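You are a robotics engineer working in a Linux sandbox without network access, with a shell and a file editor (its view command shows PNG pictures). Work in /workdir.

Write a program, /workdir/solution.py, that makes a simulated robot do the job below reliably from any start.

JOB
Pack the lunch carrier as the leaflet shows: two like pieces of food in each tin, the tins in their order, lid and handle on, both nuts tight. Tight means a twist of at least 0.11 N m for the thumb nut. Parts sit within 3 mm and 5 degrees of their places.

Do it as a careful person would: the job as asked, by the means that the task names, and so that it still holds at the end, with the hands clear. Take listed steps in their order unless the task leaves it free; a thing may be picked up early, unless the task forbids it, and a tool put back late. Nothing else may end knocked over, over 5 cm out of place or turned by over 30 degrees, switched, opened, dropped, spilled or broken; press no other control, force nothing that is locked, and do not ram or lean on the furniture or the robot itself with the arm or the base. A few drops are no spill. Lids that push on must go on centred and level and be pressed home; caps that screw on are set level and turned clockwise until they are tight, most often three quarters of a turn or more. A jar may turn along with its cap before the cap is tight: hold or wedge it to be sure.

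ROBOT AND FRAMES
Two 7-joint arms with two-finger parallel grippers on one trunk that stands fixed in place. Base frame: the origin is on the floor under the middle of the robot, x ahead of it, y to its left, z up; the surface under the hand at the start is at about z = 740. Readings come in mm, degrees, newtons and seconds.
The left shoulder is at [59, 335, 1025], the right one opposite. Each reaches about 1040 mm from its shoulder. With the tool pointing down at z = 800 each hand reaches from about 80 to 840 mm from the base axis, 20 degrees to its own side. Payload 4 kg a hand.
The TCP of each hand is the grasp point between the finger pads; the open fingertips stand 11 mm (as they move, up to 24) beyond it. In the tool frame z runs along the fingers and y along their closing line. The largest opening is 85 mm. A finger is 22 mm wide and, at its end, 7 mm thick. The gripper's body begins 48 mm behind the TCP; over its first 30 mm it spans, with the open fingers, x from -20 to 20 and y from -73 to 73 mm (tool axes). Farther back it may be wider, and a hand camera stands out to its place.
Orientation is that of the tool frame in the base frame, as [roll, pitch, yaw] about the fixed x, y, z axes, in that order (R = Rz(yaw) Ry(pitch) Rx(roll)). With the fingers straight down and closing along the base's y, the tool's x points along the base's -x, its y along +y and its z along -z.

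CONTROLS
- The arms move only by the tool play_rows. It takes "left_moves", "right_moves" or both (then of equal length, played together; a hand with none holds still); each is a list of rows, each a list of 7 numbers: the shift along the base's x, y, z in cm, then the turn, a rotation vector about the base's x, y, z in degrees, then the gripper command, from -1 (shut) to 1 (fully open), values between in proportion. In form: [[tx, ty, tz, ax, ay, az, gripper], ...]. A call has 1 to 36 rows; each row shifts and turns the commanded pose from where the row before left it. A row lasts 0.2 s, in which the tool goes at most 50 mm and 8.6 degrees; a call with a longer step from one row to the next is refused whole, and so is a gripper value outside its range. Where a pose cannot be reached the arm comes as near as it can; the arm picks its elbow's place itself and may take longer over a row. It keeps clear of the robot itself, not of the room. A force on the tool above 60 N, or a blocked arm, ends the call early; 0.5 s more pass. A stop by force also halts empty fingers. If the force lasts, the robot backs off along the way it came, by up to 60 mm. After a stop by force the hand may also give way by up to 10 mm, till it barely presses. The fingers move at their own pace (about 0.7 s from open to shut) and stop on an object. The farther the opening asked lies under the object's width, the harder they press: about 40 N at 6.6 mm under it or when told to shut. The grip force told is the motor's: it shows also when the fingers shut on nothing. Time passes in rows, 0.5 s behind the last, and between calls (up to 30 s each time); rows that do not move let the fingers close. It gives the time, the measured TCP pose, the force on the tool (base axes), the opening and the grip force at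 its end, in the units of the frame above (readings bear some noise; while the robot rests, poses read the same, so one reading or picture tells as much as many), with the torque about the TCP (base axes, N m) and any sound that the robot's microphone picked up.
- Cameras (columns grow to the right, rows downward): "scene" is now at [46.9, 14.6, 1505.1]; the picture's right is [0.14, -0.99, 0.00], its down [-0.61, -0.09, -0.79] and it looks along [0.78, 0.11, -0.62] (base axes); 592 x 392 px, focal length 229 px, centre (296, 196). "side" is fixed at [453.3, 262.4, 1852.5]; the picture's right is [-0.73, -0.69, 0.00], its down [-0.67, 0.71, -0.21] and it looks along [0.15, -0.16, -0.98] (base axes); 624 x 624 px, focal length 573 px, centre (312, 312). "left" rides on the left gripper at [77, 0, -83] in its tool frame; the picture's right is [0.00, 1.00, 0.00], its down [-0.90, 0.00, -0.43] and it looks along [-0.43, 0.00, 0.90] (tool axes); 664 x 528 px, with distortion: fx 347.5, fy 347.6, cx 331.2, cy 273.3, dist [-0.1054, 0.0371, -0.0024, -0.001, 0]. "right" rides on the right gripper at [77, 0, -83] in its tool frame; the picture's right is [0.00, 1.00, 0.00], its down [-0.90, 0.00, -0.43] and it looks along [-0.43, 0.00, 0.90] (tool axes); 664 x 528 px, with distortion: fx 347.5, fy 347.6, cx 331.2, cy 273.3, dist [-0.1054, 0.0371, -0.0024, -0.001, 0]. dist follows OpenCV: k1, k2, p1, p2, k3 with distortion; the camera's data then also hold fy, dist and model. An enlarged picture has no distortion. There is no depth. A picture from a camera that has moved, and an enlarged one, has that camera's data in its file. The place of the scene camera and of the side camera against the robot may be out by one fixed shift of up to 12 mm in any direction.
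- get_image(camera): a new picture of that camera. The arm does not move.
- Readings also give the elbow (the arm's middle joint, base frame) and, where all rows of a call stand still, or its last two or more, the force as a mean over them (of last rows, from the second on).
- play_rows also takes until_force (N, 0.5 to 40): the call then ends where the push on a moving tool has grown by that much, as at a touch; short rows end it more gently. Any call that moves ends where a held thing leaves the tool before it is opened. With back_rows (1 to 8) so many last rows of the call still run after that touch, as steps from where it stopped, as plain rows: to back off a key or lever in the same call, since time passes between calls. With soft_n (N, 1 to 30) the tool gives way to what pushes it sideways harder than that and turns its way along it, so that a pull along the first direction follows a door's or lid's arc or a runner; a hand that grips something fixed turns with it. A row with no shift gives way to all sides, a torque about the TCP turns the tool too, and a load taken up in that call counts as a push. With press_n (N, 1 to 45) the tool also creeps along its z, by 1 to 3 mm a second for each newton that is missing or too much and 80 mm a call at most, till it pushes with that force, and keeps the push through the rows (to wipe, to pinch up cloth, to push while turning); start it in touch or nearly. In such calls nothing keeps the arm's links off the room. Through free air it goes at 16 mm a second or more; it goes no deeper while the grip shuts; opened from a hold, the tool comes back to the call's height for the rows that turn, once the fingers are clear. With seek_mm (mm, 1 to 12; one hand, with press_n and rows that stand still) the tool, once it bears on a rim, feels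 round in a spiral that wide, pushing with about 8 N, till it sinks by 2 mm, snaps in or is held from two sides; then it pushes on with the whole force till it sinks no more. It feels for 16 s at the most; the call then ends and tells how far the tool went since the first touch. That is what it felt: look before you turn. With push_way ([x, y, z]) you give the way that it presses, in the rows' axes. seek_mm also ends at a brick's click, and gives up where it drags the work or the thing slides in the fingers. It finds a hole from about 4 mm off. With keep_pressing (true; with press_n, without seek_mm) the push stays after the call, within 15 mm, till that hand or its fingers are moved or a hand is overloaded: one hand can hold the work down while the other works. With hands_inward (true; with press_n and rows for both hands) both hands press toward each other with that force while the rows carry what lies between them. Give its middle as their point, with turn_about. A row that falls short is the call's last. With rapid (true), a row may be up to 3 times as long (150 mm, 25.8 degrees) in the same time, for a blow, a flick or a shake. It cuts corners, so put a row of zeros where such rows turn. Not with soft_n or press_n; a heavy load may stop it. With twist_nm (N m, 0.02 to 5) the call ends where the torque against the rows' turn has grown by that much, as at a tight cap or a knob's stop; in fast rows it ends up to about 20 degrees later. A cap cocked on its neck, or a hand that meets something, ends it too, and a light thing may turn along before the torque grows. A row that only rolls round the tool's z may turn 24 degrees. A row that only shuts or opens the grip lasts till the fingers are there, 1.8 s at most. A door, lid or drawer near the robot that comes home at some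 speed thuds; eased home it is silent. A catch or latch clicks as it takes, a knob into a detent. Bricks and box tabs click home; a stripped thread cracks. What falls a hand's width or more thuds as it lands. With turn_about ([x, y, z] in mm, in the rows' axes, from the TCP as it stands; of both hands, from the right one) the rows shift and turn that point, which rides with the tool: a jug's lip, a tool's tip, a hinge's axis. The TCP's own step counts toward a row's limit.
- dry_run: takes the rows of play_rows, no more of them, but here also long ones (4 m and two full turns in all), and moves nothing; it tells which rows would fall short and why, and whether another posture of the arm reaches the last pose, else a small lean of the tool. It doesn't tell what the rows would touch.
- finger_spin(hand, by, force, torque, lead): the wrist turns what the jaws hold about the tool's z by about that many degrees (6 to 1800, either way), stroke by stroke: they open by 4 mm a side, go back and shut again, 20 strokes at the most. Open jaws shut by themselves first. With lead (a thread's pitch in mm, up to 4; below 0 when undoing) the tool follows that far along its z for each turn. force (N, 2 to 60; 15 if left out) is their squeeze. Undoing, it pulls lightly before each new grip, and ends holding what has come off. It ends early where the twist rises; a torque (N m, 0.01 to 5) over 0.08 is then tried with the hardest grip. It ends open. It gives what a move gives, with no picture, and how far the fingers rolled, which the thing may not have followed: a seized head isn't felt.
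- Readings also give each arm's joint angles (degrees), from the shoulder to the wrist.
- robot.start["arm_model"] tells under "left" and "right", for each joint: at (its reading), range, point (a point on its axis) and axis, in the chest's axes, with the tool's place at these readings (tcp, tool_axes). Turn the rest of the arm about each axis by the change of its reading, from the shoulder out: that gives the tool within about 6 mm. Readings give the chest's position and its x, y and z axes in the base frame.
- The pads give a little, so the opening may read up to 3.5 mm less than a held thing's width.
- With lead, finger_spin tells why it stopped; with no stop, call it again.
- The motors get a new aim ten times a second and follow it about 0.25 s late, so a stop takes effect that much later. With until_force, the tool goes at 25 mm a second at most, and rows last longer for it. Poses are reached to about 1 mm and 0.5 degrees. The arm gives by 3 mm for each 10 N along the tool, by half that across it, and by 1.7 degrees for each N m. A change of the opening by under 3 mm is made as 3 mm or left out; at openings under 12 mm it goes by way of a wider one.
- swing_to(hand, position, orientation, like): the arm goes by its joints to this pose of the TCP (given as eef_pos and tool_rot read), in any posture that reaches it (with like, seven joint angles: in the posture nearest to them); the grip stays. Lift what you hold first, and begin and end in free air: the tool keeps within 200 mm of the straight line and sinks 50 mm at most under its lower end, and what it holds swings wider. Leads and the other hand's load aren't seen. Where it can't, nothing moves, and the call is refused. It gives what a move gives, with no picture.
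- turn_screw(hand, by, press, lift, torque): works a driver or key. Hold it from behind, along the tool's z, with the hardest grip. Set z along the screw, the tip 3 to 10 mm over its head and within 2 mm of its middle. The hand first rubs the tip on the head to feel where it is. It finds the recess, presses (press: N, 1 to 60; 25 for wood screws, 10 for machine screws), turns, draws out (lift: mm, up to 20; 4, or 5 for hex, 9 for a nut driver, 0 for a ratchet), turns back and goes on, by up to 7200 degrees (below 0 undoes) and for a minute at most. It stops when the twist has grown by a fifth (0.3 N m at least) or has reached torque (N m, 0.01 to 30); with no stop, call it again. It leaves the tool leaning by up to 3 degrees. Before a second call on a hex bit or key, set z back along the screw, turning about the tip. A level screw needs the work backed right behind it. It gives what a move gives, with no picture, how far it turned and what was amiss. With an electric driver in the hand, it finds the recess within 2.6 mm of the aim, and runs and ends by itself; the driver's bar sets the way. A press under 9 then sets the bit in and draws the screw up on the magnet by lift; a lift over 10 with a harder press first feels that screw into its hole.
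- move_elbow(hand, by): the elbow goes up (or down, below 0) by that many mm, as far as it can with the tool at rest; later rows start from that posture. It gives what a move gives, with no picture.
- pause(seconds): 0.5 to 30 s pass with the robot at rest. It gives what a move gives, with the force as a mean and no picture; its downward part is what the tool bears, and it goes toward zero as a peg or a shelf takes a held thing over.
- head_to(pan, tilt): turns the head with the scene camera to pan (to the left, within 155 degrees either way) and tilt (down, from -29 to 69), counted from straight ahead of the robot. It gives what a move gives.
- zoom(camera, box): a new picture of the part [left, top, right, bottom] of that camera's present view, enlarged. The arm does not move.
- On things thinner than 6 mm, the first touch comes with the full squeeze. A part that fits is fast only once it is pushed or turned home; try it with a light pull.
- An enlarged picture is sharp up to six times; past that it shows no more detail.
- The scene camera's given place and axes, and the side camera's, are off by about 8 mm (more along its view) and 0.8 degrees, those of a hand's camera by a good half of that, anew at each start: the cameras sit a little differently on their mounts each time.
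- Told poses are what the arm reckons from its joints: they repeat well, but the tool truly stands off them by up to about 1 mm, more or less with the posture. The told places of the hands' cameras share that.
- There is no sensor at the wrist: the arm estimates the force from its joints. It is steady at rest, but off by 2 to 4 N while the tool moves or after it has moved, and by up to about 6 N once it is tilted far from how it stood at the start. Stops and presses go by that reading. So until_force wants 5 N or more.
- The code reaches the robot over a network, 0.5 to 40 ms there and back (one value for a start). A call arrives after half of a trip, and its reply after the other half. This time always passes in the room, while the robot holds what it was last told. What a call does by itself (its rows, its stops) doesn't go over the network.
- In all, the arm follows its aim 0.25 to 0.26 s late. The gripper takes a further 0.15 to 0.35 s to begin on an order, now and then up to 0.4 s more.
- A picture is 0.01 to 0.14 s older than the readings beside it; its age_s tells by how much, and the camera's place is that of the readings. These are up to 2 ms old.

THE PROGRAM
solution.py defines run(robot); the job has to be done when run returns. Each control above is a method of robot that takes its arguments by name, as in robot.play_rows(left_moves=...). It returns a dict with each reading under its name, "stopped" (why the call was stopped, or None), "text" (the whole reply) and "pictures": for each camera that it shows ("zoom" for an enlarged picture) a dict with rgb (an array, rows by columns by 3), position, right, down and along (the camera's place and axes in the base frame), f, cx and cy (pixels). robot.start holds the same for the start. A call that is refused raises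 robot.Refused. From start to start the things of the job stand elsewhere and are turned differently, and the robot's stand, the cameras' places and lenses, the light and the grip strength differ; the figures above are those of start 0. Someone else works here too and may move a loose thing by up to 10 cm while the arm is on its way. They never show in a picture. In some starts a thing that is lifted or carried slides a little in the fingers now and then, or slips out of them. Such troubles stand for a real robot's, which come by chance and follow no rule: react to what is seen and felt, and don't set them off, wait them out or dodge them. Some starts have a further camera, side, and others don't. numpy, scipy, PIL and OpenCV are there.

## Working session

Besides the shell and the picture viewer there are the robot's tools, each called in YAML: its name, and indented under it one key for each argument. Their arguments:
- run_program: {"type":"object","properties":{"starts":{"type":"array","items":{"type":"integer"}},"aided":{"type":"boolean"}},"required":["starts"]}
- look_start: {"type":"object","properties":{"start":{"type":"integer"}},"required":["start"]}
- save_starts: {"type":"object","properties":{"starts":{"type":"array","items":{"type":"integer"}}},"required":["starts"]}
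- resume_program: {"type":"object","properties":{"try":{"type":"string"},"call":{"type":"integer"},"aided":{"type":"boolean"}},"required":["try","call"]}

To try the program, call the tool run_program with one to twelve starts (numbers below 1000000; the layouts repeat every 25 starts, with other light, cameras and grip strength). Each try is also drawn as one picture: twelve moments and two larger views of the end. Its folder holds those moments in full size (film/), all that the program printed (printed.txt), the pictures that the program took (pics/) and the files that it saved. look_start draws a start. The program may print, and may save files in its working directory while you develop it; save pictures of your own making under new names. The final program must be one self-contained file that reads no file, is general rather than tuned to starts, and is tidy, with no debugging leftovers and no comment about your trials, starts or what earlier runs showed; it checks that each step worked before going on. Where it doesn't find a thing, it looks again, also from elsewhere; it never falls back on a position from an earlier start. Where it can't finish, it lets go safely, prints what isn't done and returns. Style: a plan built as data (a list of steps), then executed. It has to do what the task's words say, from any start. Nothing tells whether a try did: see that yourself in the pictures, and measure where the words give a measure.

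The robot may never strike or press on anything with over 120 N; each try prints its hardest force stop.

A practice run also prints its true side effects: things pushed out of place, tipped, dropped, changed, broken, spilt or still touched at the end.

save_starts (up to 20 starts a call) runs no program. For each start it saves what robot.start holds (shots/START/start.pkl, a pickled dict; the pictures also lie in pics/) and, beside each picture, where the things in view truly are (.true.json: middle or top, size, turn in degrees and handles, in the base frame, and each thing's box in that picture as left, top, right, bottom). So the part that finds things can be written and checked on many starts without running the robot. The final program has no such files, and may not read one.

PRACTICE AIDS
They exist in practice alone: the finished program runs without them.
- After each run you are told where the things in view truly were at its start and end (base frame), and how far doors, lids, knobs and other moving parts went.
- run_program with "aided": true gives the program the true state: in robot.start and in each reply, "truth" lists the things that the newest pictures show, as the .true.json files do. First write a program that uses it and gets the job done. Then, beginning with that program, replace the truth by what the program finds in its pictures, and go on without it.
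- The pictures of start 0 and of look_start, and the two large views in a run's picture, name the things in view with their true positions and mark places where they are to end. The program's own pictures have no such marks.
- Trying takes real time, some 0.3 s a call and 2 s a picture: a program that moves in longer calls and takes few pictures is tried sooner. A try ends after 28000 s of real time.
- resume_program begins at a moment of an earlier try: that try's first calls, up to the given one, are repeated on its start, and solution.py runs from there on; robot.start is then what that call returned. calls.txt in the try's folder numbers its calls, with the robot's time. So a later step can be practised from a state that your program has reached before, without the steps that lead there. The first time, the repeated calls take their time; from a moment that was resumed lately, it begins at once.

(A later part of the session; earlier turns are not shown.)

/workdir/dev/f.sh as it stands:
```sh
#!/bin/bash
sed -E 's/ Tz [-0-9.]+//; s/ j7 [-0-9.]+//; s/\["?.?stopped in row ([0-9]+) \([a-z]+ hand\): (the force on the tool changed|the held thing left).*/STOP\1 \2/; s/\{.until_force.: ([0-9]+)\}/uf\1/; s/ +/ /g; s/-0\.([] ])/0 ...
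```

run_program:
  starts: [74,75,76,77,78,79,80,81,82,83,84,85]
  aided: true

```text
start 74: the program ran to its end; ended at 1327 s after 1027 calls; force stops 0; side effects: none; picture: runs/034_start74/film.png
truly, at the start (base frame, mm): carrier frame middle [732.0, 99.0, 813.0], turned -84.0 degrees; green tin middle [641.0, 306.0, 760.0], turned -74.0 degrees; stuffed vine leaf middle [574.0, -221.0, 755.0], turned -8.0 degrees; stuffed vine leaf middle [640.0, -68.0, 755.0], turned 32.0 degrees; red tin middle [738.0, 573.0, 760.0], turned 28.0 degrees; kibbeh dome middle [570.0, -71.0, 757.0], turned -88.0 degrees; kibbeh dome middle [642.0, -143.0, 757.0], turned 72.0 degrees; yellow tin middle [810.0, 347.0, 760.0], turned -97.0 degrees; semolina biscuit middle [572.0, -146.0, 755.0], turned -48.0 degrees; semolina biscuit middle [644.0, -218.0, 755.0], turned 112.0 degrees; carrier lid middle [799.0, -108.0, 754.0], turned 29.0 degrees; carrier handle middle [877.0, -253.0, 771.0], turned -13.0 degrees; thumb nut middle [550.0, 83.0, 748.0], turned 152.0 degrees; thumb nut middle [624.0, 82.0, 748.0], turned -102.0 degrees; blue platter middle [607.0, -144.0, 746.0], turned -88.0 degrees
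truly, at the end (base frame, mm): carrier frame middle [619.0, 116.0, 813.0], turned -113.0 degrees; green tin middle [618.0, 115.0, 767.0], turned -113.0 degrees; stuffed vine leaf middle [645.0, 102.0, 762.0], turned -3.0 degrees; stuffed vine leaf middle [591.0, 127.0, 762.0], turned 52.0 degrees; red tin middle [619.0, 116.0, 807.0], turned 67.0 degrees; kibbeh dome middle [592.0, 128.0, 804.0], turned -81.0 degrees; kibbeh dome middle [646.0, 104.0, 804.0], turned 94.0 degrees; yellow tin middle [620.0, 115.0, 847.0], turned -113.0 degrees; semolina biscuit middle [594.0, 127.0, 842.0], turned -41.0 degrees; semolina biscuit middle [646.0, 103.0, 842.0], turned 37.0 degrees; carrier lid middle [620.0, 115.0, 875.0], turned 50.0 degrees; carrier handle middle [619.0, 117.0, 902.0], turned 67.0 degrees; thumb nut middle [590.0, 47.0, 883.0], turned -166.0 degrees; thumb nut middle [649.0, 185.0, 883.0], turned 176.0 degrees; blue platter middle [607.0, -144.0, 746.0], turned -88.0 degrees
The lunch carrier is packed.

start 75: the program ran to its end; ended at 1182 s after 890 calls; force stops 0; side effects: none; picture: runs/034_start75/film.png
truly, at the start (base frame, mm): carrier frame middle [735.0, 100.0, 813.0], turned -90.0 degrees; green tin middle [587.0, 306.0, 760.0], turned -75.0 degrees; stuffed vine leaf middle [575.0, -245.0, 755.0], turned -10.0 degrees; stuffed vine leaf middle [645.0, -95.0, 755.0], turned 30.0 degrees; red tin middle [618.0, 531.0, 760.0], turned 19.0 degrees; kibbeh dome middle [575.0, -95.0, 757.0], turned -90.0 degrees; kibbeh dome middle [645.0, -170.0, 757.0], turned 70.0 degrees; yellow tin middle [836.0, 301.0, 760.0], turned -78.0 degrees; semolina biscuit middle [575.0, -170.0, 755.0], turned -50.0 degrees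; semolina biscuit middle [645.0, -245.0, 755.0], turned 110.0 degrees; carrier lid middle [827.0, -78.0, 754.0], turned 79.0 degrees; carrier handle middle [854.0, -225.0, 771.0], turned -28.0 degrees; thumb nut middle [706.0, 338.0, 748.0], turned -123.0 degrees; thumb nut middle [619.0, 68.0, 748.0], turned -17.0 degrees; blue platter middle [610.0, -170.0, 746.0], turned -90.0 degrees
truly, at the end (base frame, mm): carrier frame middle [609.0, 94.0, 813.0], turned -113.0 degrees; green tin middle [608.0, 93.0, 767.0], turned -113.0 degrees; stuffed vine leaf middle [635.0, 82.0, 762.0], turned -2.0 degrees; stuffed vine leaf middle [582.0, 105.0, 762.0], turned 50.0 degrees; red tin middle [609.0, 93.0, 807.0], turned -113.0 degrees; kibbeh dome middle [584.0, 104.0, 804.0], turned -84.0 degrees; kibbeh dome middle [636.0, 81.0, 804.0], turned 93.0 degrees; yellow tin middle [610.0, 94.0, 847.0], turned -113.0 degrees; semolina biscuit middle [584.0, 105.0, 842.0], turned -44.0 degrees; semolina biscuit middle [636.0, 82.0, 842.0], turned 126.0 degrees; carrier lid middle [609.0, 94.0, 875.0], turned 101.0 degrees; carrier handle middle [610.0, 94.0, 902.0], turned 67.0 degrees; thumb nut middle [580.0, 25.0, 883.0], turned -117.0 degrees; thumb nut middle [638.0, 163.0, 883.0], turned -103.0 degrees; blue platter middle [610.0, -170.0, 746.0], turned -90.0 degrees
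The lunch carrier is packed.

start 76: the program ran to its end; ended at 1342 s after 1021 calls; force stops 0; side effects: none; picture: runs/034_start76/film.png
truly, at the start (base frame, mm): carrier frame middle [721.0, 180.0, 813.0], turned -61.0 degrees; green tin middle [574.0, 401.0, 760.0], turned -85.0 degrees; stuffed vine leaf middle [555.0, -178.0, 755.0], turned -12.0 degrees; stuffed vine leaf middle [629.0, -30.0, 755.0], turned 28.0 degrees; red tin middle [690.0, 658.0, 760.0], turned -162.0 degrees; kibbeh dome middle [560.0, -28.0, 757.0], turned -92.0 degrees; kibbeh dome middle [627.0, -105.0, 757.0], turned 68.0 degrees; yellow tin middle [747.0, 434.0, 760.0], turned -108.0 degrees; semolina biscuit middle [557.0, -103.0, 755.0], turned -52.0 degrees; semolina biscuit middle [625.0, -180.0, 755.0], turned 108.0 degrees; carrier lid middle [849.0, -28.0, 754.0], turned -88.0 degrees; carrier handle middle [848.0, -189.0, 771.0], turned -164.0 degrees; thumb nut middle [576.0, 101.0, 748.0], turned -66.0 degrees; thumb nut middle [556.0, 171.0, 748.0], turned 122.0 degrees; blue platter middle [592.0, -104.0, 746.0], turned -92.0 degrees
truly, at the end (base frame, mm): carrier frame middle [586.0, 155.0, 813.0], turned -109.0 degrees; green tin middle [585.0, 155.0, 767.0], turned 71.0 degrees; stuffed vine leaf middle [612.0, 145.0, 762.0], turned -2.0 degrees; stuffed vine leaf middle [558.0, 164.0, 762.0], turned 55.0 degrees; red tin middle [586.0, 155.0, 807.0], turned 71.0 degrees; kibbeh dome middle [559.0, 164.0, 804.0], turned -140.0 degrees; kibbeh dome middle [612.0, 146.0, 804.0], turned 89.0 degrees; yellow tin middle [586.0, 156.0, 847.0], turned 71.0 degrees; semolina biscuit middle [558.0, 164.0, 842.0], turned -41.0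 degrees; semolina biscuit middle [612.0, 146.0, 842.0], turned 135.0 degrees; carrier lid middle [586.0, 155.0, 875.0], turned -62.0 degrees; carrier handle middle [587.0, 156.0, 902.0], turned -109.0 degrees; thumb nut middle [610.0, 226.0, 883.0], turned -159.0 degrees; thumb nut middle [561.0, 84.0, 883.0], turned 148.0 degrees; blue platter middle [592.0, -104.0, 746.0], turned -92.0 degrees
pack the red tin: the fingers did not close on the red tin
The lunch carrier is packed.

start 77: the program ran to its end; ended at 1308 s after 1010 calls; force stops 0; side effects: none; picture: runs/034_start77/film.png
truly, at the start (base frame, mm): carrier frame middle [661.0, 85.0, 813.0], turned -94.0 degrees; green tin middle [562.0, 278.0, 760.0], turned -92.0 degrees; stuffed vine leaf middle [509.0, -240.0, 755.0], turned -22.0 degrees; stuffed vine leaf middle [609.0, -108.0, 755.0], turned 18.0 degrees; red tin middle [741.0, 512.0, 760.0], turned -111.0 degrees; kibbeh dome middle [541.0, -94.0, 757.0], turned -102.0 degrees; kibbeh dome middle [593.0, -182.0, 757.0], turned 58.0 degrees; yellow tin middle [771.0, 290.0, 760.0], turned -110.0 degrees; semolina biscuit middle [525.0, -167.0, 755.0], turned -62.0 degrees; semolina biscuit middle [577.0, -255.0, 755.0], turned 98.0 degrees; carrier lid middle [760.0, -94.0, 754.0], turned -104.0 degrees; carrier handle middle [775.0, -271.0, 771.0], turned -10.0 degrees; thumb nut middle [553.0, 64.0, 748.0], turned -42.0 degrees; thumb nut middle [519.0, 126.0, 748.0], turned 8.0 degrees; blue platter middle [559.0, -174.0, 746.0], turned -102.0 degrees
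truly, at the end (base frame, mm): carrier frame middle [610.0, 93.0, 813.0], turned -113.0 degrees; green tin middle [609.0, 92.0, 767.0], turned -113.0 degrees; stuffed vine leaf middle [636.0, 82.0, 762.0], turned 0.0 degrees; stuffed vine leaf middle [584.0, 104.0, 762.0], turned 40.0 degrees; red tin middle [610.0, 94.0, 807.0], turned 66.0 degrees; kibbeh dome middle [584.0, 105.0, 804.0], turned -81.0 degrees; kibbeh dome middle [636.0, 83.0, 804.0], turned 79.0 degrees; yellow tin middle [610.0, 92.0, 847.0], turned -114.0 degrees; semolina biscuit middle [584.0, 104.0, 842.0], turned -41.0 degrees; semolina biscuit middle [636.0, 80.0, 842.0], turned 40.0 degrees; carrier lid middle [610.0, 93.0, 875.0], turned -83.0 degrees; carrier handle middle [611.0, 92.0, 902.0], turned 67.0 degrees; thumb nut middle [640.0, 161.0, 883.0], turned -156.0 degrees; thumb nut middle [580.0, 24.0, 883.0], turned 24.0 degrees; blue platter middle [559.0, -174.0, 746.0], turned -102.0 degrees
pack the yellow tin: the yellow tin does not go in
The lunch carrier is packed.

start 78: the program ran to its end; ended at 1379 s after 1042 calls; force stops 0; side effects: none; picture: runs/034_start78/film.png
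truly, at the start (base frame, mm): carrier frame middle [779.0, 191.0, 813.0], turned -168.0 degrees; green tin middle [580.0, 438.0, 760.0], turned -86.0 degrees; stuffed vine leaf middle [608.0, -140.0, 755.0], turned 1.0 degrees; stuffed vine leaf middle [649.0, 20.0, 755.0], turned 41.0 degrees; red tin middle [709.0, 641.0, 760.0], turned 149.0 degrees; kibbeh dome middle [581.0, 7.0, 757.0], turned -79.0 degrees; kibbeh dome middle [663.0, -54.0, 757.0], turned 81.0 degrees; yellow tin middle [788.0, 422.0, 760.0], turned -88.0 degrees; semolina biscuit middle [594.0, -67.0, 755.0], turned -39.0 degrees; semolina biscuit middle [677.0, -128.0, 755.0], turned 121.0 degrees; carrier lid middle [841.0, 2.0, 754.0], turned -145.0 degrees; carrier handle middle [625.0, -253.0, 771.0], turned 169.0 degrees; thumb nut middle [619.0, 134.0, 748.0], turned 92.0 degrees; thumb nut middle [595.0, 263.0, 748.0], turned -7.0 degrees; blue platter middle [629.0, -60.0, 746.0], turned -79.0 degrees
truly, at the end (base frame, mm): carrier frame middle [597.0, 204.0, 813.0], turned -108.0 degrees; green tin middle [598.0, 205.0, 767.0], turned -108.0 degrees; stuffed vine leaf middle [626.0, 195.0, 762.0], turned -2.0 degrees; stuffed vine leaf middle [571.0, 213.0, 762.0], turned 52.0 degrees; red tin middle [598.0, 204.0, 807.0], turned 72.0 degrees; kibbeh dome middle [571.0, 213.0, 804.0], turned -68.0 degrees; kibbeh dome middle [625.0, 195.0, 804.0], turned 91.0 degrees; yellow tin middle [598.0, 204.0, 847.0], turned 72.0 degrees; semolina biscuit middle [571.0, 213.0, 842.0], turned -44.0 degrees; semolina biscuit middle [625.0, 194.0, 842.0], turned 133.0 degrees; carrier lid middle [599.0, 203.0, 875.0], turned -133.0 degrees; carrier handle middle [598.0, 204.0, 902.0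], turned -108.0 degrees; thumb nut middle [574.0, 132.0, 883.0], turned 130.0 degrees; thumb nut middle [621.0, 275.0, 883.0], turned -121.0 degrees
The lunch carrier is packed.

start 79: the program ran to its end; ended at 1303 s after 957 calls; force stops 0; side effects: none; picture: runs/034_start79/film.png
truly, at the start (base frame, mm): carrier frame middle [697.0, 290.0, 813.0], turned 109.0 degrees; green tin middle [530.0, 391.0, 760.0], turned 92.0 degrees; stuffed vine leaf middle [510.0, -95.0, 755.0], turned -14.0 degrees; stuffed vine leaf middle [589.0, 50.0, 755.0], turned 26.0 degrees; red tin middle [639.0, 697.0, 760.0], turned -154.0 degrees; kibbeh dome middle [519.0, 55.0, 757.0], turned -94.0 degrees; kibbeh dome middle [584.0, -25.0, 757.0], turned 66.0 degrees; yellow tin middle [712.0, 499.0, 760.0], turned -174.0 degrees; semolina biscuit middle [514.0, -20.0, 755.0], turned -54.0 degrees; semolina biscuit middle [580.0, -99.0, 755.0], turned 106.0 degrees; carrier lid middle [786.0, 40.0, 754.0], turned -98.0 degrees; carrier handle middle [727.0, -173.0, 771.0], turned -135.0 degrees; thumb nut middle [557.0, 179.0, 748.0], turned -47.0 degrees; thumb nut middle [836.0, 186.0, 748.0], turned 142.0 degrees; blue platter middle [549.0, -22.0, 746.0], turned -94.0 degrees
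truly, at the end (base frame, mm): carrier frame middle [516.0, 251.0, 813.0], turned 63.0 degrees; green tin middle [514.0, 250.0, 767.0], turned -117.0 degrees; stuffed vine leaf middle [540.0, 237.0, 762.0], turned 3.0 degrees; stuffed vine leaf middle [489.0, 263.0, 762.0], turned 44.0 degrees; red tin middle [515.0, 250.0, 807.0], turned 63.0 degrees; kibbeh dome middle [490.0, 264.0, 804.0], turned -75.0 degrees; kibbeh dome middle [540.0, 237.0, 804.0], turned 70.0 degrees; yellow tin middle [516.0, 250.0, 847.0], turned 62.0 degrees; semolina biscuit middle [491.0, 264.0, 842.0], turned -36.0 degrees; semolina biscuit middle [542.0, 237.0, 842.0], turned 124.0 degrees; carrier lid middle [516.0, 250.0, 875.0], turned -111.0 degrees; carrier handle middle [516.0, 250.0, 902.0], turned -117.0 degrees; thumb nut middle [550.0, 317.0, 883.0], turned 159.0 degrees; thumb nut middle [481.0, 184.0, 883.0], turned 150.0 degrees
pack the red tin: the fingers met something by the red tin
The lunch carrier is packed.

start 80: the program ran to its end; ended at 1193 s after 907 calls; force stops 0; side effects: none; picture: runs/034_start80/film.png
truly, at the start (base frame, mm): carrier frame middle [734.0, 169.0, 813.0], turned -8.0 degrees; green tin middle [600.0, 350.0, 760.0], turned -87.0 degrees; stuffed vine leaf middle [569.0, -179.0, 755.0], turned -4.0 degrees; stuffed vine leaf middle [624.0, -23.0, 755.0], turned 36.0 degrees; red tin middle [694.0, 558.0, 760.0], turned 95.0 degrees; kibbeh dome middle [554.0, -30.0, 757.0], turned -84.0 degrees; kibbeh dome middle [632.0, -97.0, 757.0], turned 76.0 degrees; yellow tin middle [775.0, 353.0, 760.0], turned -80.0 degrees; semolina biscuit middle [562.0, -104.0, 755.0], turned -44.0 degrees; semolina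 biscuit middle [639.0, -172.0, 755.0], turned 116.0 degrees; carrier lid middle [783.0, -51.0, 754.0], turned 165.0 degrees; carrier handle middle [639.0, -301.0, 771.0], turned 9.0 degrees; thumb nut middle [577.0, 521.0, 748.0], turned -162.0 degrees; thumb nut middle [738.0, -161.0, 748.0], turned -42.0 degrees; blue platter middle [597.0, -101.0, 746.0], turned -84.0 degrees
truly, at the end (base frame, mm): carrier frame middle [583.0, 154.0, 813.0], turned 61.0 degrees; green tin middle [582.0, 153.0, 767.0], turned 61.0 degrees; stuffed vine leaf middle [558.0, 168.0, 762.0], turned -4.0 degrees; stuffed vine leaf middle [608.0, 138.0, 762.0], turned 35.0 degrees; red tin middle [583.0, 154.0, 807.0], turned 61.0 degrees; kibbeh dome middle [608.0, 140.0, 804.0], turned -84.0 degrees; kibbeh dome middle [558.0, 169.0, 804.0], turned 83.0 degrees; yellow tin middle [582.0, 153.0, 847.0], turned 61.0 degrees; semolina biscuit middle [608.0, 139.0, 842.0], turned -43.0 degrees; semolina biscuit middle [558.0, 168.0, 842.0], turned 43.0 degrees; carrier lid middle [582.0, 154.0, 875.0], turned -165.0 degrees; carrier handle middle [584.0, 153.0, 902.0], turned 61.0 degrees; thumb nut middle [619.0, 219.0, 883.0], turned 68.0 degrees; thumb nut middle [546.0, 88.0, 883.0], turned -91.0 degrees; blue platter middle [597.0, -101.0, 746.0], turned -84.0 degrees
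The lunch carrier is packed.

start 81: the program ran to its end; ended at 1332 s after 982 calls; force stops 0; side effects: none; picture: runs/034_start81/film.png
truly, at the start (base frame, mm): carrier frame middle [717.0, 183.0, 813.0], turned 157.0 degrees; green tin middle [621.0, 417.0, 760.0], turned -77.0 degrees; stuffed vine leaf middle [575.0, -145.0, 755.0], turned -10.0 degrees; stuffed vine leaf middle [645.0, 5.0, 755.0], turned 30.0 degrees; red tin middle [686.0, 676.0, 760.0], turned -135.0 degrees; kibbeh dome middle [575.0, 5.0, 757.0], turned -90.0 degrees; kibbeh dome middle [645.0, -70.0, 757.0], turned 70.0 degrees; yellow tin middle [788.0, 417.0, 760.0], turned -83.0 degrees; semolina biscuit middle [575.0, -70.0, 755.0], turned -50.0 degrees; semolina biscuit middle [645.0, -145.0, 755.0], turned 110.0 degrees; carrier lid middle [816.0, -12.0, 754.0], turned -100.0 degrees; carrier handle middle [860.0, -161.0, 771.0], turned -144.0 degrees; thumb nut middle [536.0, 155.0, 748.0], turned -39.0 degrees; thumb nut middle [566.0, 99.0, 748.0], turned 45.0 degrees; blue platter middle [610.0, -70.0, 746.0], turned -90.0 degrees
truly, at the end (base frame, mm): carrier frame middle [597.0, 188.0, 813.0], turned 75.0 degrees; green tin middle [596.0, 187.0, 767.0], turned -105.0 degrees; stuffed vine leaf middle [626.0, 180.0, 762.0], turned 5.0 degrees; stuffed vine leaf middle [570.0, 195.0, 762.0], turned 60.0 degrees; red tin middle [597.0, 187.0, 807.0], turned 75.0 degrees; kibbeh dome middle [570.0, 195.0, 804.0], turned -60.0 degrees; kibbeh dome middle [624.0, 180.0, 804.0], turned 89.0 degrees; yellow tin middle [597.0, 188.0, 847.0], turned -105.0 degrees; semolina biscuit middle [570.0, 196.0, 842.0], turned -35.0 degrees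; semolina biscuit middle [626.0, 181.0, 842.0], turned 123.0 degrees; carrier lid middle [598.0, 188.0, 875.0], turned -85.0 degrees; carrier handle middle [597.0, 189.0, 902.0], turned -105.0 degrees; thumb nut middle [616.0, 261.0, 883.0], turned -152.0 degrees; thumb nut middle [578.0, 116.0, 883.0], turned 76.0 degrees; blue platter middle [610.0, -70.0, 746.0], turned -90.0 degrees
The lunch carrier is packed.

start 82: the program ran to its end; ended at 1859 s after 1214 calls; force stops 0; side effects: none; picture: runs/034_start82/film.png
truly, at the start (base frame, mm): carrier frame middle [626.0, 124.0, 813.0], turned -178.0 degrees; green tin middle [559.0, 377.0, 760.0], turned 2.0 degrees; stuffed vine leaf middle [502.0, -238.0, 755.0], turned -16.0 degrees; stuffed vine leaf middle [588.0, -96.0, 755.0], turned 24.0 degrees; red tin middle [750.0, 505.0, 760.0], turned -89.0 degrees; kibbeh dome middle [518.0, -89.0, 757.0], turned -96.0 degrees; kibbeh dome middle [580.0, -171.0, 757.0], turned 64.0 degrees; yellow tin middle [735.0, 294.0, 760.0], turned -94.0 degrees; semolina biscuit middle [510.0, -163.0, 755.0], turned -56.0 degrees; semolina biscuit middle [571.0, -245.0, 755.0], turned 104.0 degrees; carrier lid middle [726.0, -34.0, 754.0], turned -171.0 degrees; carrier handle middle [780.0, -308.0, 771.0], turned 50.0 degrees; thumb nut middle [494.0, 49.0, 748.0], turned -84.0 degrees; thumb nut middle [797.0, 135.0, 748.0], turned 59.0 degrees; blue platter middle [545.0, -167.0, 746.0], turned -96.0 degrees
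truly, at the end (base frame, mm): carrier frame middle [607.0, 106.0, 813.0], turned -116.0 degrees; green tin middle [607.0, 105.0, 767.0], turned 65.0 degrees; stuffed vine leaf middle [633.0, 92.0, 762.0], turned 2.0 degrees; stuffed vine leaf middle [582.0, 119.0, 762.0], turned 42.0 degrees; red tin middle [607.0, 105.0, 807.0], turned -116.0 degrees; kibbeh dome middle [582.0, 117.0, 804.0], turned -77.0 degrees; kibbeh dome middle [633.0, 91.0, 804.0], turned 77.0 degrees; yellow tin middle [608.0, 105.0, 847.0], turned -116.0 degrees; semolina biscuit middle [583.0, 118.0, 842.0], turned -37.0 degrees; semolina biscuit middle [634.0, 92.0, 842.0], turned 124.0 degrees; carrier lid middle [608.0, 105.0, 875.0], turned -167.0 degrees; carrier handle middle [608.0, 106.0, 902.0], turned 64.0 degrees; thumb nut middle [574.0, 38.0, 883.0], turned -134.0 degrees; thumb nut middle [640.0, 173.0, 883.0], turned -39.0 degrees; blue platter middle [540.0, -113.0, 746.0], turned -83.0 degrees
pack the nut: the left arm stopped in row 7 (left hand): the held thing left the tool; the commanded pose is now the measured one
pack the nut: the left arm stopped in row 5 (left hand): the held thing left the tool; the commanded pose is now the measured one
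pack the nut: the right arm stopped in row 6 (right hand): the held thing left the tool; the commanded pose is now the measured one
pack the nut: the fingers did not close on the nut
The lunch carrier is packed.

start 83: the program ran to its end; ended at 1332 s after 1001 calls; force stops 0; side effects: none; picture: runs/034_start83/film.png
truly, at the start (base frame, mm): carrier frame middle [673.0, 164.0, 813.0], turned -89.0 degrees; green tin middle [530.0, 364.0, 760.0], turned -95.0 degrees; stuffed vine leaf middle [533.0, -149.0, 755.0], turned -10.0 degrees; stuffed vine leaf middle [603.0, 0.0, 755.0], turned 30.0 degrees; red tin middle [618.0, 594.0, 760.0], turned -130.0 degrees; kibbeh dome middle [533.0, 1.0, 757.0], turned -90.0 degrees; kibbeh dome middle [603.0, -75.0, 757.0], turned 70.0 degrees; yellow tin middle [730.0, 370.0, 760.0], turned -95.0 degrees; semolina biscuit middle [533.0, -74.0, 755.0], turned -50.0 degrees; semolina biscuit middle [603.0, -150.0, 755.0], turned 110.0 degrees; carrier lid middle [760.0, -43.0, 754.0], turned -81.0 degrees; carrier handle middle [646.0, -315.0, 771.0], turned -22.0 degrees; thumb nut middle [550.0, 203.0, 748.0], turned 38.0 degrees; thumb nut middle [784.0, 157.0, 748.0], turned 97.0 degrees; blue platter middle [568.0, -74.0, 746.0], turned -90.0 degrees
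truly, at the end (base frame, mm): carrier frame middle [548.0, 187.0, 813.0], turned -105.0 degrees; green tin middle [547.0, 187.0, 767.0], turned 75.0 degrees; stuffed vine leaf middle [576.0, 178.0, 762.0], turned 5.0 degrees; stuffed vine leaf middle [519.0, 193.0, 762.0], turned 46.0 degrees; red tin middle [548.0, 186.0, 807.0], turned 75.0 degrees; kibbeh dome middle [520.0, 194.0, 804.0], turned -60.0 degrees; kibbeh dome middle [575.0, 178.0, 804.0], turned 84.0 degrees; yellow tin middle [548.0, 187.0, 847.0], turned 75.0 degrees; semolina biscuit middle [519.0, 194.0, 842.0], turned -36.0 degrees; semolina biscuit middle [576.0, 179.0, 842.0], turned 124.0 degrees; carrier lid middle [549.0, 186.0, 875.0], turned -50.0 degrees; carrier handle middle [548.0, 187.0, 902.0], turned 75.0 degrees; thumb nut middle [567.0, 259.0, 883.0], turned -80.0 degrees; thumb nut middle [528.0, 114.0, 883.0], turned 115.0 degrees; blue platter middle [568.0, -74.0, 746.0], turned -90.0 degrees
The lunch carrier is packed.

start 84: the program ran to its end; ended at 1384 s after 1015 calls; force stops 0; side effects: none; picture: runs/034_start84/film.png
truly, at the start (base frame, mm): carrier frame middle [683.0, 192.0, 813.0], turned -87.0 degrees; green tin middle [504.0, 419.0, 760.0], turned 89.0 degrees; stuffed vine leaf middle [519.0, -152.0, 755.0], turned -6.0 degrees; stuffed vine leaf middle [578.0, 3.0, 755.0], turned 34.0 degrees; red tin middle [688.0, 624.0, 760.0], turned 128.0 degrees; kibbeh dome middle [508.0, -2.0, 757.0], turned -86.0 degrees; kibbeh dome middle [583.0, -72.0, 757.0], turned 74.0 degrees; yellow tin middle [693.0, 411.0, 760.0], turned -89.0 degrees; semolina biscuit middle [513.0, -77.0, 755.0], turned -46.0 degrees; semolina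 biscuit middle [588.0, -147.0, 755.0], turned 114.0 degrees; carrier lid middle [773.0, -6.0, 754.0], turned -41.0 degrees; carrier handle middle [813.0, -185.0, 771.0], turned -167.0 degrees; thumb nut middle [821.0, 240.0, 748.0], turned -16.0 degrees; thumb nut middle [521.0, 197.0, 748.0], turned -43.0 degrees; blue platter middle [548.0, -75.0, 746.0], turned -86.0 degrees
truly, at the end (base frame, mm): carrier frame middle [528.0, 192.0, 813.0], turned -107.0 degrees; green tin middle [527.0, 192.0, 767.0], turned -107.0 degrees; stuffed vine leaf middle [555.0, 183.0, 762.0], turned 113.0 degrees; stuffed vine leaf middle [499.0, 200.0, 762.0], turned -27.0 degrees; red tin middle [529.0, 193.0, 807.0], turned 74.0 degrees; kibbeh dome middle [501.0, 201.0, 804.0], turned -44.0 degrees; kibbeh dome middle [556.0, 184.0, 804.0], turned 87.0 degrees; yellow tin middle [528.0, 192.0, 847.0], turned 73.0 degrees; semolina biscuit middle [500.0, 200.0, 842.0], turned -32.0 degrees; semolina biscuit middle [556.0, 183.0, 842.0], turned 127.0 degrees; carrier lid middle [528.0, 192.0, 875.0], turned -28.0 degrees; carrier handle middle [528.0, 193.0, 902.0], turned -107.0 degrees; thumb nut middle [506.0, 120.0, 883.0], turned -26.0 degrees; thumb nut middle [550.0, 264.0, 883.0], turned -63.0 degrees; blue platter middle [548.0, -75.0, 746.0], turned -86.0 degrees
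The lunch carrier is packed.

start 85: the program ran to its end; ended at 1269 s after 961 calls; force stops 0; side effects: none; picture: runs/034_start85/film.png
truly, at the start (base frame, mm): carrier frame middle [752.0, 165.0, 813.0], turned -3.0 degrees; green tin middle [547.0, 361.0, 760.0], turned -84.0 degrees; stuffed vine leaf middle [506.0, -146.0, 755.0], turned -21.0 degrees; stuffed vine leaf middle [604.0, -12.0, 755.0], turned 19.0 degrees; red tin middle [753.0, 555.0, 760.0], turned 98.0 degrees; kibbeh dome middle [535.0, 1.0, 757.0], turned -101.0 degrees; kibbeh dome middle [589.0, -86.0, 757.0], turned 59.0 degrees; yellow tin middle [797.0, 347.0, 760.0], turned -87.0 degrees; semolina biscuit middle [521.0, -72.0, 755.0], turned -61.0 degrees; semolina biscuit middle [575.0, -159.0, 755.0], turned 99.0 degrees; carrier lid middle [749.0, -66.0, 754.0], turned -95.0 degrees; carrier handle middle [750.0, -301.0, 771.0], turned 79.0 degrees; thumb nut middle [467.0, 149.0, 748.0], turned 64.0 degrees; thumb nut middle [698.0, 300.0, 748.0], turned 3.0 degrees; blue platter middle [555.0, -79.0, 746.0], turned -101.0 degrees
truly, at the end (base frame, mm): carrier frame middle [539.0, 201.0, 813.0], turned 73.0 degrees; green tin middle [539.0, 202.0, 767.0], turned 73.0 degrees; stuffed vine leaf middle [512.0, 210.0, 762.0], turned -66.0 degrees; stuffed vine leaf middle [567.0, 194.0, 762.0], turned 47.0 degrees; red tin middle [539.0, 202.0, 807.0], turned 74.0 degrees; kibbeh dome middle [568.0, 193.0, 804.0], turned -72.0 degrees; kibbeh dome middle [512.0, 210.0, 804.0], turned 87.0 degrees; yellow tin middle [539.0, 202.0, 847.0], turned 73.0 degrees; semolina biscuit middle [566.0, 193.0, 842.0], turned -32.0 degrees; semolina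 biscuit middle [512.0, 210.0, 842.0], turned 128.0 degrees; carrier lid middle [539.0, 203.0, 875.0], turned -68.0 degrees; carrier handle middle [539.0, 202.0, 902.0], turned 73.0 degrees; thumb nut middle [517.0, 129.0, 883.0], turned 126.0 degrees; thumb nut middle [560.0, 273.0, 883.0], turned -94.0 degrees; blue platter middle [555.0, -79.0, 746.0], turned -101.0 degrees
The lunch carrier is packed.
```

```bash
cd /workdir && export OMP_NUM_THREADS=1 && python3 dev/judge.py 034 && for d in runs/034_*; do echo $d $(grep "^XX \(open\|shut\|0\.\)" $d/log.txt | awk '{ if ($2=="open"||$2=="shut") printf "%s r%s c%s g%s | ", $2,$8,$6,$10; else printf "%s %s r%s c%s| ", $2,substr($3,1,1),$9,$7}'); done
```

```text
034_start74  g1.2 v1.3 v2.5 r0.0 k0.7 k0.5 y1.4 b1.7 b1.8 l1.4 h1.0 n0.7 n0.3
034_start75  g1.4 v0.2 v1.2 r1.2 k2.1 k1.9 y1.0 b1.8 b0.5 l0.0 h1.0 n0.4 n0.3
034_start76  g1.0 v0.7 v1.5 r0.0 k0.6 k1.5 y1.0 b0.7 b1.5 l0.0 h1.4 n0.4 n0.3
034_start77  g1.4 v0.8 v0.8 r1.0 k1.2 k1.5 y0.5 b0.8 b1.8 l0.0 h1.4 n1.2 n0.7
034_start78  g1.1 v1.1 v1.4 r0.5 k1.0 k0.6 y1.0 b1.0 b0.6 l1.4 h0.8 n0.4 n0.2
034_start79  g2.2 v1.6 v2.0 r1.4 k0.2 k2.0 y1.0 b0.9 b0.8 l1.0 h1.0 n0.8 n1.0
034_start80  g1.4 v2.0 v0.4 r0.0 k0.4 k1.0 y1.4 b1.0 b0.4 l1.0 h1.4 n0.8 n0.7
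034_start81  g1.4 v1.1 v1.2 r1.0 k1.1 k1.4 y0.9 b1.4 b0.1 l0.2 h1.0 n0.4 n0.6
034_start82  g1.0 v1.1 v1.3 r1.0 k2.0 k2.3 y1.4 b2.2 b1.6 l1.4 h1.0 n0.4 n0.6
034_start83  g1.0 v1.8 v1.5 r1.0 k0.5 k1.8 y0.0 b1.1 b0.5 l1.4 h0.0 n0.6 n0.8
034_start84  g1.0 v1.4 v0.9 r1.4 k0.9 k0.5 y0.0 b0.5 b0.6 l0.0 h1.0 n0.3 n0.3
034_start85  g1.0 v1.5 v0.9 r1.0 k1.6 k0.9 y1.0 b0.9 b0.9 l2.0 h1.0 n0.3 n1.0
runs/034_start74 open r321.0 c-113.0 g33.6 | shut r321.0 c-113.0 g24.4 | 0.15 T r322.0 c-113.0| 0.2 T r322.0 c-113.0| 0.25 T r320.0 c-113.0| 0.3 T r317.0 c-113.0| 0.4 F r307.0 c-113.0|
runs/034_start75 open r1.0 c-112.0 g32.7 | shut r1.0 c-112.0 g24.8 | 0.15 F r1.0 c-112.0| 0.2 T r1.0 c-113.0| 0.25 T r0.0 c-113.0| 0.3 T r358.0 c-113.0| 0.4 T r356.0 c-113.0|
runs/034_start76 open r257.0 c-109.0 g32.8 | shut r257.0 c-109.0 g25.0 | 0.15 T r257.0 c-109.0| 0.2 T r257.0 c-109.0| 0.25 T r257.0 c-109.0| 0.3 T r257.0 c-109.0| 0.4 F r257.0 c-109.0|
runs/034_start77 open r141.0 c-113.0 g33.6 | shut r141.0 c-113.0 g24.3 | 0.15 T r141.0 c-113.0| 0.2 T r141.0 c-113.0| 0.25 T r139.0 c-113.0| 0.3 T r138.0 c-113.0| 0.4 F r137.0 c-113.0|
runs/034_start78 open r241.0 c-107.0 g32.7 | shut r241.0 c-107.0 g23.2 | 0.15 T r241.0 c-107.0| 0.2 T r240.0 c-107.0| 0.25 T r239.0 c-107.0| 0.3 T r240.0 c-108.0| 0.4 T r238.0 c-108.0|
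runs/034_start79 open r89.0 c63.0 g33.7 | shut r89.0 c63.0 g24.8 | 0.15 T r90.0 c63.0| 0.2 F r90.0 c63.0| 0.25 T r90.0 c63.0| 0.3 T r89.0 c63.0| 0.4 T r87.0 c63.0|
runs/034_start80 open r17.0 c61.0 g33.6 | shut r17.0 c61.0 g23.1 | 0.15 T r16.0 c61.0| 0.2 T r16.0 c61.0| 0.25 T r14.0 c61.0| 0.3 T r11.0 c61.0| 0.4 T r7.0 c61.0|
runs/034_start81 open r4.0 c76.0 g33.5 | shut r4.0 c76.0 g24.5 | 0.15 T r4.0 c76.0| 0.2 T r4.0 c76.0| 0.25 T r3.0 c76.0| 0.3 T r3.0 c75.0| 0.4 T r1.0 c75.0|
runs/034_start82 open r342.0 c-116.0 g33.5 | shut r342.0 c-116.0 g24.3 | 0.15 T r342.0 c-116.0| 0.2 T r342.0 c-116.0| 0.25 T r342.0 c-116.0| 0.3 F r342.0 c-116.0| 0.4 F r342.0 c-116.0|
runs/034_start83 open r222.0 c-105.0 g32.8 | shut r222.0 c-105.0 g24.8 | 0.15 T r223.0 c-105.0| 0.2 T r225.0 c-105.0| 0.25 F r225.0 c-105.0| 0.3 T r224.0 c-105.0| 0.4 T r220.0 c-105.0|
runs/034_start84 open r81.0 c-107.0 g33.7 | shut r81.0 c-107.0 g24.9 | 0.15 T r81.0 c-107.0| 0.2 T r81.0 c-107.0| 0.25 T r81.0 c-107.0| 0.3 F r81.0 c-107.0| 0.4 F r81.0 c-107.0|
runs/034_start85 open r205.0 c73.0 g32.7 | shut r205.0 c73.0 g24.0 | 0.15 T r203.0 c73.0| 0.2 T r200.0 c73.0| 0.25 T r197.0 c73.0| 0.3 T r195.0 c73.0| 0.4 T r193.0 c73.0|
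```

```bash
cd /workdir && for s in 76 77 79 82; do echo "--- $s"; grep -n "^==\|^!!" runs/034_start$s/log.txt | grep -B1 -A1 '!!' | cut -c1-150; done
```

```text
--- 76
203:== pack the red tin #147 t239.2 cpu25
226:!! pack the red tin: the fingers did not close on the red tin
229:== pack the red tin #170 t272.2 cpu25
--
1325:== probe #999 t1319.5 cpu58
1350:!! The lunch carrier is packed.
1351:== end #1021 t1342.4 cpu58
--- 77
313:== pack the yellow tin #222 t328.6 cpu28
409:!! pack the yellow tin: the yellow tin does not go in
413:== pack the yellow tin #280 t402.6 cpu33
--
1364:== probe #988 t1284.8 cpu62
1389:!! The lunch carrier is packed.
1390:== end #1010 t1308.0 cpu62
--- 79
192:== pack the red tin #144 t233.4 cpu25
201:!! pack the red tin: the fingers met something by the red tin
204:== pack the red tin #152 t250.4 cpu26
--
1231:== probe #935 t1280.7 cpu56
1256:!! The lunch carrier is packed.
1257:== end #957 t1303.4 cpu57
--- 82
456:== pack the nut #324 t467.0 cpu39
472:!! pack the nut: the left arm stopped in row 7 (left hand): the held thing left the tool; the commanded pose is now the measured one
478:== pack the nut #341 t494.4 cpu40
--
773:== pack the nut #576 t790.1 cpu50
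789:!! pack the nut: the left arm stopped in row 5 (left hand): the held thing left the tool; the commanded pose is now the measured one
795:== pack the nut #593 t816.0 cpu50
870:!! pack the nut: the right arm stopped in row 6 (right hand): the held thing left the tool; the commanded pose is now the measured one
876:== pack the nut #685 t996.9 cpu85
907:!! pack the nut: the fingers did not close on the nut
910:== pack the nut #722 t1084.1 cpu106
--
1453:== probe #1192 t1834.8 cpu180
1478:!! The lunch carrier is packed.
1479:== end #1214 t1858.8 cpu181
```

```bash
cd /workdir && export OMP_NUM_THREADS=1; for s in 85 74 80; do echo "--- $s"; python3 dev/t12.py 034_start$s 1900 | tail -32 | cut -c1-190 | grep -v "\] *$" ; done
```

```text
--- 85
772 [2042, 1961] [875.0, 875.0] 73.0 [0.5 0.5]  c24.3 T11/24.3 T12/24.0 T11/23.1 T11/23.1 T12/23.1 T12/23.1 T11/23.1
785 [2042, 2052] [875.0, 875.0] 74.0 [0.5 1. ]  c24.3 T12/24.3 T11/24.3 T12/24.3 T12/24.3 T11/24.0 T12/23.1 T11/23.1
806 [2132, 2052] [875.0, 875.0] 74.0 [0.5 1. ]  c24.3 T12/24.3 T11/24.3 T11/24.3 T12/24.3 T11/23.1 T12/23.1 T11/23.1
827 [2133, 2134] [875.0, 875.0] 74.0 [0.5 1. ]  c24.3 T12/24.0 T12/24.0 T11/24.0 T12/24.0 T11/24.0 T12/24.0 T11/24.0
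847 [2194, 2134] [875.0, 875.0] 74.0 [0.5 1. ]  c24.3 T12/24.3 T11/24.3 T12/24.0 T11/24.0 T12/24.3 T11/24.9
869 [2194, 2184] [875.0, 875.0] 74.0 [1. 1.]  c24.9 T11/24.9 T11/24.9 T12/24.9 T11/24.9 T12/24.9 T12/23.7 T6/23.1! T4/23.1
886 [2198, 2184] [875.0, 875.0] 73.0 [1. 1.]  c24.0 T9/23.1! T2/23.1!
903 [2198, 2188] [875.0, 875.0] 73.0 [1. 1.]  c24.3 T2/24.3! T11/24.9
919 [2198, 2188] [875.0, 875.0] 73.0 [1. 1.]  c24.3 T11/23.1! T2/23.7!
936 [2198, 2189] [875.0, 875.0] 73.0 [1. 1.]  c24.0 T12/24.9
949 [2198, 2189] [875.0, 875.0] 73.0 [1. 1.]  c24.0
951 [2198, 2191] [875.0, 875.0] 73.0 [1. 1.]  T-0/23.7!
953 [2198, 2194] [875.0, 875.0] 73.0 [1.  0.5]  T0/23.1!
955 [2198, 2197] [875.0, 875.0] 73.0 [1.  0.5]  T1/23.1!
957 [2198, 2199] [875.0, 875.0] 73.0 [1.  0.5]  T2/23.1!
959 [2198, 2201] [875.0, 875.0] 73.0 [1.  0.5]  T2/23.1!
--- 74
847 [2007, 1985] [875.0, 875.0] -112.0 [-0.5  0. ]  c24.4 T12/24.4 T11/24.4 T12/23.2 T11/23.2 T12/23.2 T11/23.2 T11/23.2
869 [2097, 1986] [875.0, 875.0] -112.0 [-0.5  0.5]  c24.4 T11/24.4 T11/24.4 T12/23.2 T12/23.2 T11/23.2 T11/23.2 T12/23.2
889 [2097, 2076] [875.0, 875.0] -112.0 [-0.5  0.5]  c24.4 T12/24.4 T11/24.4 T12/24.4 T11/24.0 T12/23.2 T12/23.2 T10/23.2
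910 [2179, 2076] [875.0, 875.0] -112.0 [-1.   0.5]  c24.4 T11/24.4 T11/24.4 T12/24.4 T11/24.4 T12/24.4 T12/24.4 T11/24.4
931 [2179, 2158] [875.0, 875.0] -112.0 [-1.   0.5]  c24.4 T11/24.4 T11/24.4 T12/24.4 T12/24.4 T11/24.4 T12/24.0 T11/24.0
950 [2196, 2158] [875.0, 875.0] -112.0 [-1.   0.5]  c24.8 T11/24.8 T12/24.0 T11/23.2 T11/23.6
969 [2196, 2182] [875.0, 875.0] -113.0 [0. 0.]  c24.8 T11/24.8 T12/24.8 T12/23.6 T11/23.2 T11/24.0
986 [2196, 2182] [875.0, 875.0] -113.0 [0.  0.5]  c23.6 T11/24.8
1002 [2196, 2188] [875.0, 875.0] -113.0 [0.  0.5]  c23.6 T8/23.2! T11/24.4
1015 [2197, 2188] [875.0, 875.0] -113.0 [0. 0.]  c24.4
1017 [2197, 2187] [875.0, 875.0] -113.0 [0. 0.]  T9/23.2!
1019 [2197, 2187] [875.0, 875.0] -113.0 [0. 0.]  T1/23.2!
1021 [2197, 2189] [875.0, 875.0] -113.0 [0. 0.]  T2/23.2!
1023 [2197, 2192] [875.0, 875.0] -113.0 [0. 0.]  T3/23.2!
1025 [2197, 2202] [875.0, 875.0] -113.0 [0. 0.]  T11/23.2
--- 80
769 [2228, 1941] [875.0, 875.0] 62.0 [0.5 0.5]  c24.5 T12/24.5 T11/24.5 T12/24.1 T12/23.1 T11/23.1 T12/23.1 T11/23.1
781 [2228, 2031] [875.0, 875.0] 62.0 [0.5 0.5]  c24.5 T12/24.5 T12/24.5 T11/24.5 T12/24.5 T12/24.5 T11/24.1 T12/23.1
794 [2228, 2116] [875.0, 875.0] 62.0 [0.  0.5]  c24.5 T12/24.5 T11/24.5 T12/24.5 T11/24.1 T12/24.1 T12/24.1 T11/24.1
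807 [2228, 2163] [875.0, 875.0] 61.0 [0.  0.5]  c24.8 T8/24.8! T11/24.8 T11/24.8 T11/24.8 T12/24.8 T12/24.5 T11/23.1
826 [2228, 2163] [875.0, 875.0] 61.0 [0.  0.5]  c24.5 T9/24.8! T11/24.5 T11/23.1 T4/23.1! T11/24.8
846 [2229, 2174] [875.0, 875.0] 61.0 [0.  0.5]  c24.5 T8/24.8! T11/24.8 T12/23.4 T8/23.1! T10/24.1!
864 [2229, 2174] [875.0, 875.0] 61.0 [0.  0.5]  c24.5 T11/24.8 T12/24.5 T11/23.1 T11/24.5
882 [2229, 2177] [875.0, 875.0] 61.0 [0.  0.5]  c23.1 T2/23.1! T11/24.5
895 [2229, 2177] [875.0, 875.0] 61.0 [0.  0.5]  c23.1
897 [2229, 2178] [875.0, 875.0] 61.0 [0.  0.5]  T1/23.1!
899 [2229, 2178] [875.0, 875.0] 61.0 [0.  0.5]  T1/23.1!
901 [2229, 2180] [875.0, 875.0] 61.0 [0.  0.5]  T1/23.1!
903 [2229, 2183] [875.0, 875.0] 61.0 [0.  0.5]  T4/23.1!
905 [2229, 2187] [875.0, 875.0] 61.0 [0.  0.5]  T3/23.1!
```

```bash
cd /workdir && for d in runs/034_*; do echo $d $(awk '/^== tighten/{p=1} /^== take the hands/{p=0} p' $d/log.txt | grep twist_nm | sed -E 's/.* g ([0-9.]+) ([0-9.]+) .*/\1 \2/' | awk '{n[$1]++; s[$1]+=$2} END{for(k in n) printf "%s:%.0f(%d)\n", k, s[k]/n[k], n[k]}' | sort) '|' $(grep "^XX 0\." $d/log.txt | awk '{printf "%s/%s ", $11,$12}') visits $(awk '/^== tighten/{p=1} /^== take the hands/{p=0} p' $d/log.txt | grep -c " find\| follow"); done; sed -n 203,229p runs/034_start76/log.txt | dev/f.sh 190
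```

```text
runs/034_start74 23.2:15(11) 23.6:15(2) 24.0:16(5) 24.4:18(18) 24.8:20(4) | 23.2/26.5 23.2/27.1 23.2/27.0 23.2/26.4 23.2/26.6 visits 8
runs/034_start75 23.1:19(1) 23.8:20(3) 24.1:20(1) 24.4:21(5) 24.8:22(3) | 23.8/34.7 23.1/35.0 23.1/35.3 23.1/34.6 23.1/35.0 visits 4
runs/034_start76 23.0:16(9) 23.8:16(3) 24.2:20(7) 24.6:21(12) 25.0:23(11) | 25.0/27.3 25.0/27.9 25.0/28.3 25.0/27.9 25.0/27.9 visits 8
runs/034_start77 23.1:19(13) 23.7:19(2) 24.0:19(1) 24.3:20(6) 24.9:20(23) | 23.1/20.9 23.1/20.2 23.1/20.7 23.1/20.4 24.3/20.8 visits 8
runs/034_start78 23.2:23(14) 23.6:22(2) 23.9:24(2) 24.3:24(10) 24.7:26(20) | 23.2/42.7 23.2/42.4 23.2/42.3 23.2/42.4 23.2/42.2 visits 9
runs/034_start79 23.3:25(16) 23.7:32(2) 24.4:38(9) 24.8:40(2) | 24.8/39.4 23.7/39.9 23.3/39.8 23.3/39.5 23.3/40.1 visits 6
runs/034_start80 23.1:17(5) 23.4:25(1) 24.1:18(1) 24.5:25(4) 24.8:27(5) | 23.1/28.1 23.1/28.1 23.1/27.6 23.1/27.6 23.1/28.2 visits 4
runs/034_start81 23.2:25(13) 23.6:25(1) 23.9:38(2) 24.5:39(10) 24.8:41(3) | 23.2/40.8 23.2/40.8 23.2/40.6 23.2/40.9 23.2/40.2 visits 6
runs/034_start82 23.2:24(7) 23.5:25(2) 24.0:27(2) 24.3:28(8) 24.8:28(9) | 24.3/28.8 24.3/29.0 24.8/28.9 24.8/28.7 24.0/28.8 visits 7
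runs/034_start83 23.2:24(9) 23.7:25(1) 23.9:33(8) 24.4:35(18) 24.8:41(14) | 24.8/41.6 24.8/42.2 23.7/41.5 23.2/41.6 23.2/41.7 visits 9
runs/034_start84 23.1:23(16) 23.5:27(2) 24.0:30(7) 24.4:31(10) 24.9:31(13) | 24.9/31.2 24.9/32.2 24.9/31.4 24.4/31.9 23.1/31.7 visits 8
runs/034_start85 23.1:18(8) 23.7:19(2) 24.0:20(9) 24.3:25(8) 24.9:26(8) | 23.7/33.5 23.1/34.3 23.1/33.7 23.1/33.1 23.1/33.7 visits 8
== pack the red tin #147 t239.2 cpu25
 #148 l 240.8 n2 [ 615.2 139.2 1000.8] [-179.5 -1.1 -17.4] [ 2.1 0.4 -0.8] g 49.9 0.1 
 #149 l 244.9 n16 [649.7 631.4 999.3] [179.8 0 18.3] [ 1.6 0.5 -0.8] g 30.0 0.1 
 follow tin_sh v1 q0.92 [689.9 656.7 739.5] y18.6 t0.0 d[0.1 0.2 1.3][0. 0 0.2] | err [-0.1 -1.3 -0.5] yaw 0.6 ttilt 0
 #151 l 247.9 n12 [708.1 601. 819.6] [-179.9 0 18.8] [ 0.3 -0.7 1.2] g 30.0 0.0 
 approach tin_sh v1 q0.95 [689.8 657.5 739.6] y18.7 t0.0 d[ 0.2 -0.7 0.1][0 0 0.] | err [-0.2 -0.5 -0.4] yaw 0.7 ttilt 0
 approach tin_sh v2 q0.92 [690. 657. 740.1] y18.8 t0.0 d[ 0 -0.5 0.6][0 0 0.2] | err [ 0 -1. 0.1] yaw 0.8 ttilt 0
 #153 l 250.9 n11 [709.5 602. 775.7] [-179.9 0 18.8] [1. 0.1 1. ] g 30.0 0.0 uf7 
 #154 l 252.4 n2 [709.4 602. 775.7] [-179.9 0 18.8] [1. 0.1 0.6] g 0.0 21.7 
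 #155 l 253.1 n1 [709.4 602. 775.8] [-179.9 0 18.8] [1. 0 0.5] g 0.0 21.5 
 #156 l 253.8 n1 [709.4 602. 775.8] [-179.9 0 18.8] [1. 0 0.7] g 0.0 21.2 
 #157 l 254.5 n1 [709.4 602. 775.8] [-179.9 0 18.8] [ 0.9 -0.1 0.6] g 0.0 21.2 
 #158 l 256.0 n2 [709.4 602. 775.8] [-179.9 0 18.8] [0.9 0 0.6] g 30.0 0.0 
 #159 l 257.5 n2 [709.4 602.1 775.8] [-179.9 0 18.8] [ 1. -0.1 0.6] g 0.0 23.0 
 #160 l 258.2 n1 [709.4 602. 775.8] [-179.9 0 18.8] [ 0.8 -0.1 0.8] g 0.0 22.3 
 #161 l 258.9 n1 [709.4 602. 775.8] [-179.9 0 18.8] [ 0.8 -0.1 0.6] g 0.0 22.2 
 #162 l 259.6 n1 [709.4 602.1 775.8] [-179.9 0 18.8] [0.9 0.1 0.6] g 0.0 22.6 
 #163 l 260.9 n2 [709.4 602. 775.8] [-179.9 0 18.8] [ 0.9 -0.1 0.6] g 30.0 0.0 
 #164 l 262.2 n2 [709.4 602. 775.8] [-179.9 0 18.8] [ 0.9 -0.1 0.7] g 0.0 22.5 
 #165 l 262.9 n1 [709.4 602. 775.8] [-179.9 0 18.8] [0.7 0 0.8] g 0.0 22.2 
 #166 l 263.6 n1 [709.4 602. 775.8] [-179.9 0 18.8] [0.9 0 0.7] g 0.0 22.5 
 #167 l 264.4 n1 [709.4 602.1 775.8] [-179.9 0 18.8] [0.8 0 0.7] g 0.0 22.8 
 #168 l 265.9 n2 [709.4 602. 775.8] [-179.9 0 18.8] [ 0.8 -0.1 0.6] g 30.0 0.0 
!! pack the red tin: the fingers did not close on the red tin
 #169 l 268.3 n9 [ 657.5 579.7 1030.5] [-179.9 0 18.7] [ 0.2 0 -0.2] g 30.0 0.1 
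 #170 l 272.2 n0 [ 429.9 479.8 1020.5] [-179.9 0.2 0 ] [ 0.9 -0.6 -0.2] g 30.0 0.0 
== pack the red tin #170 t272.2 cpu25
```

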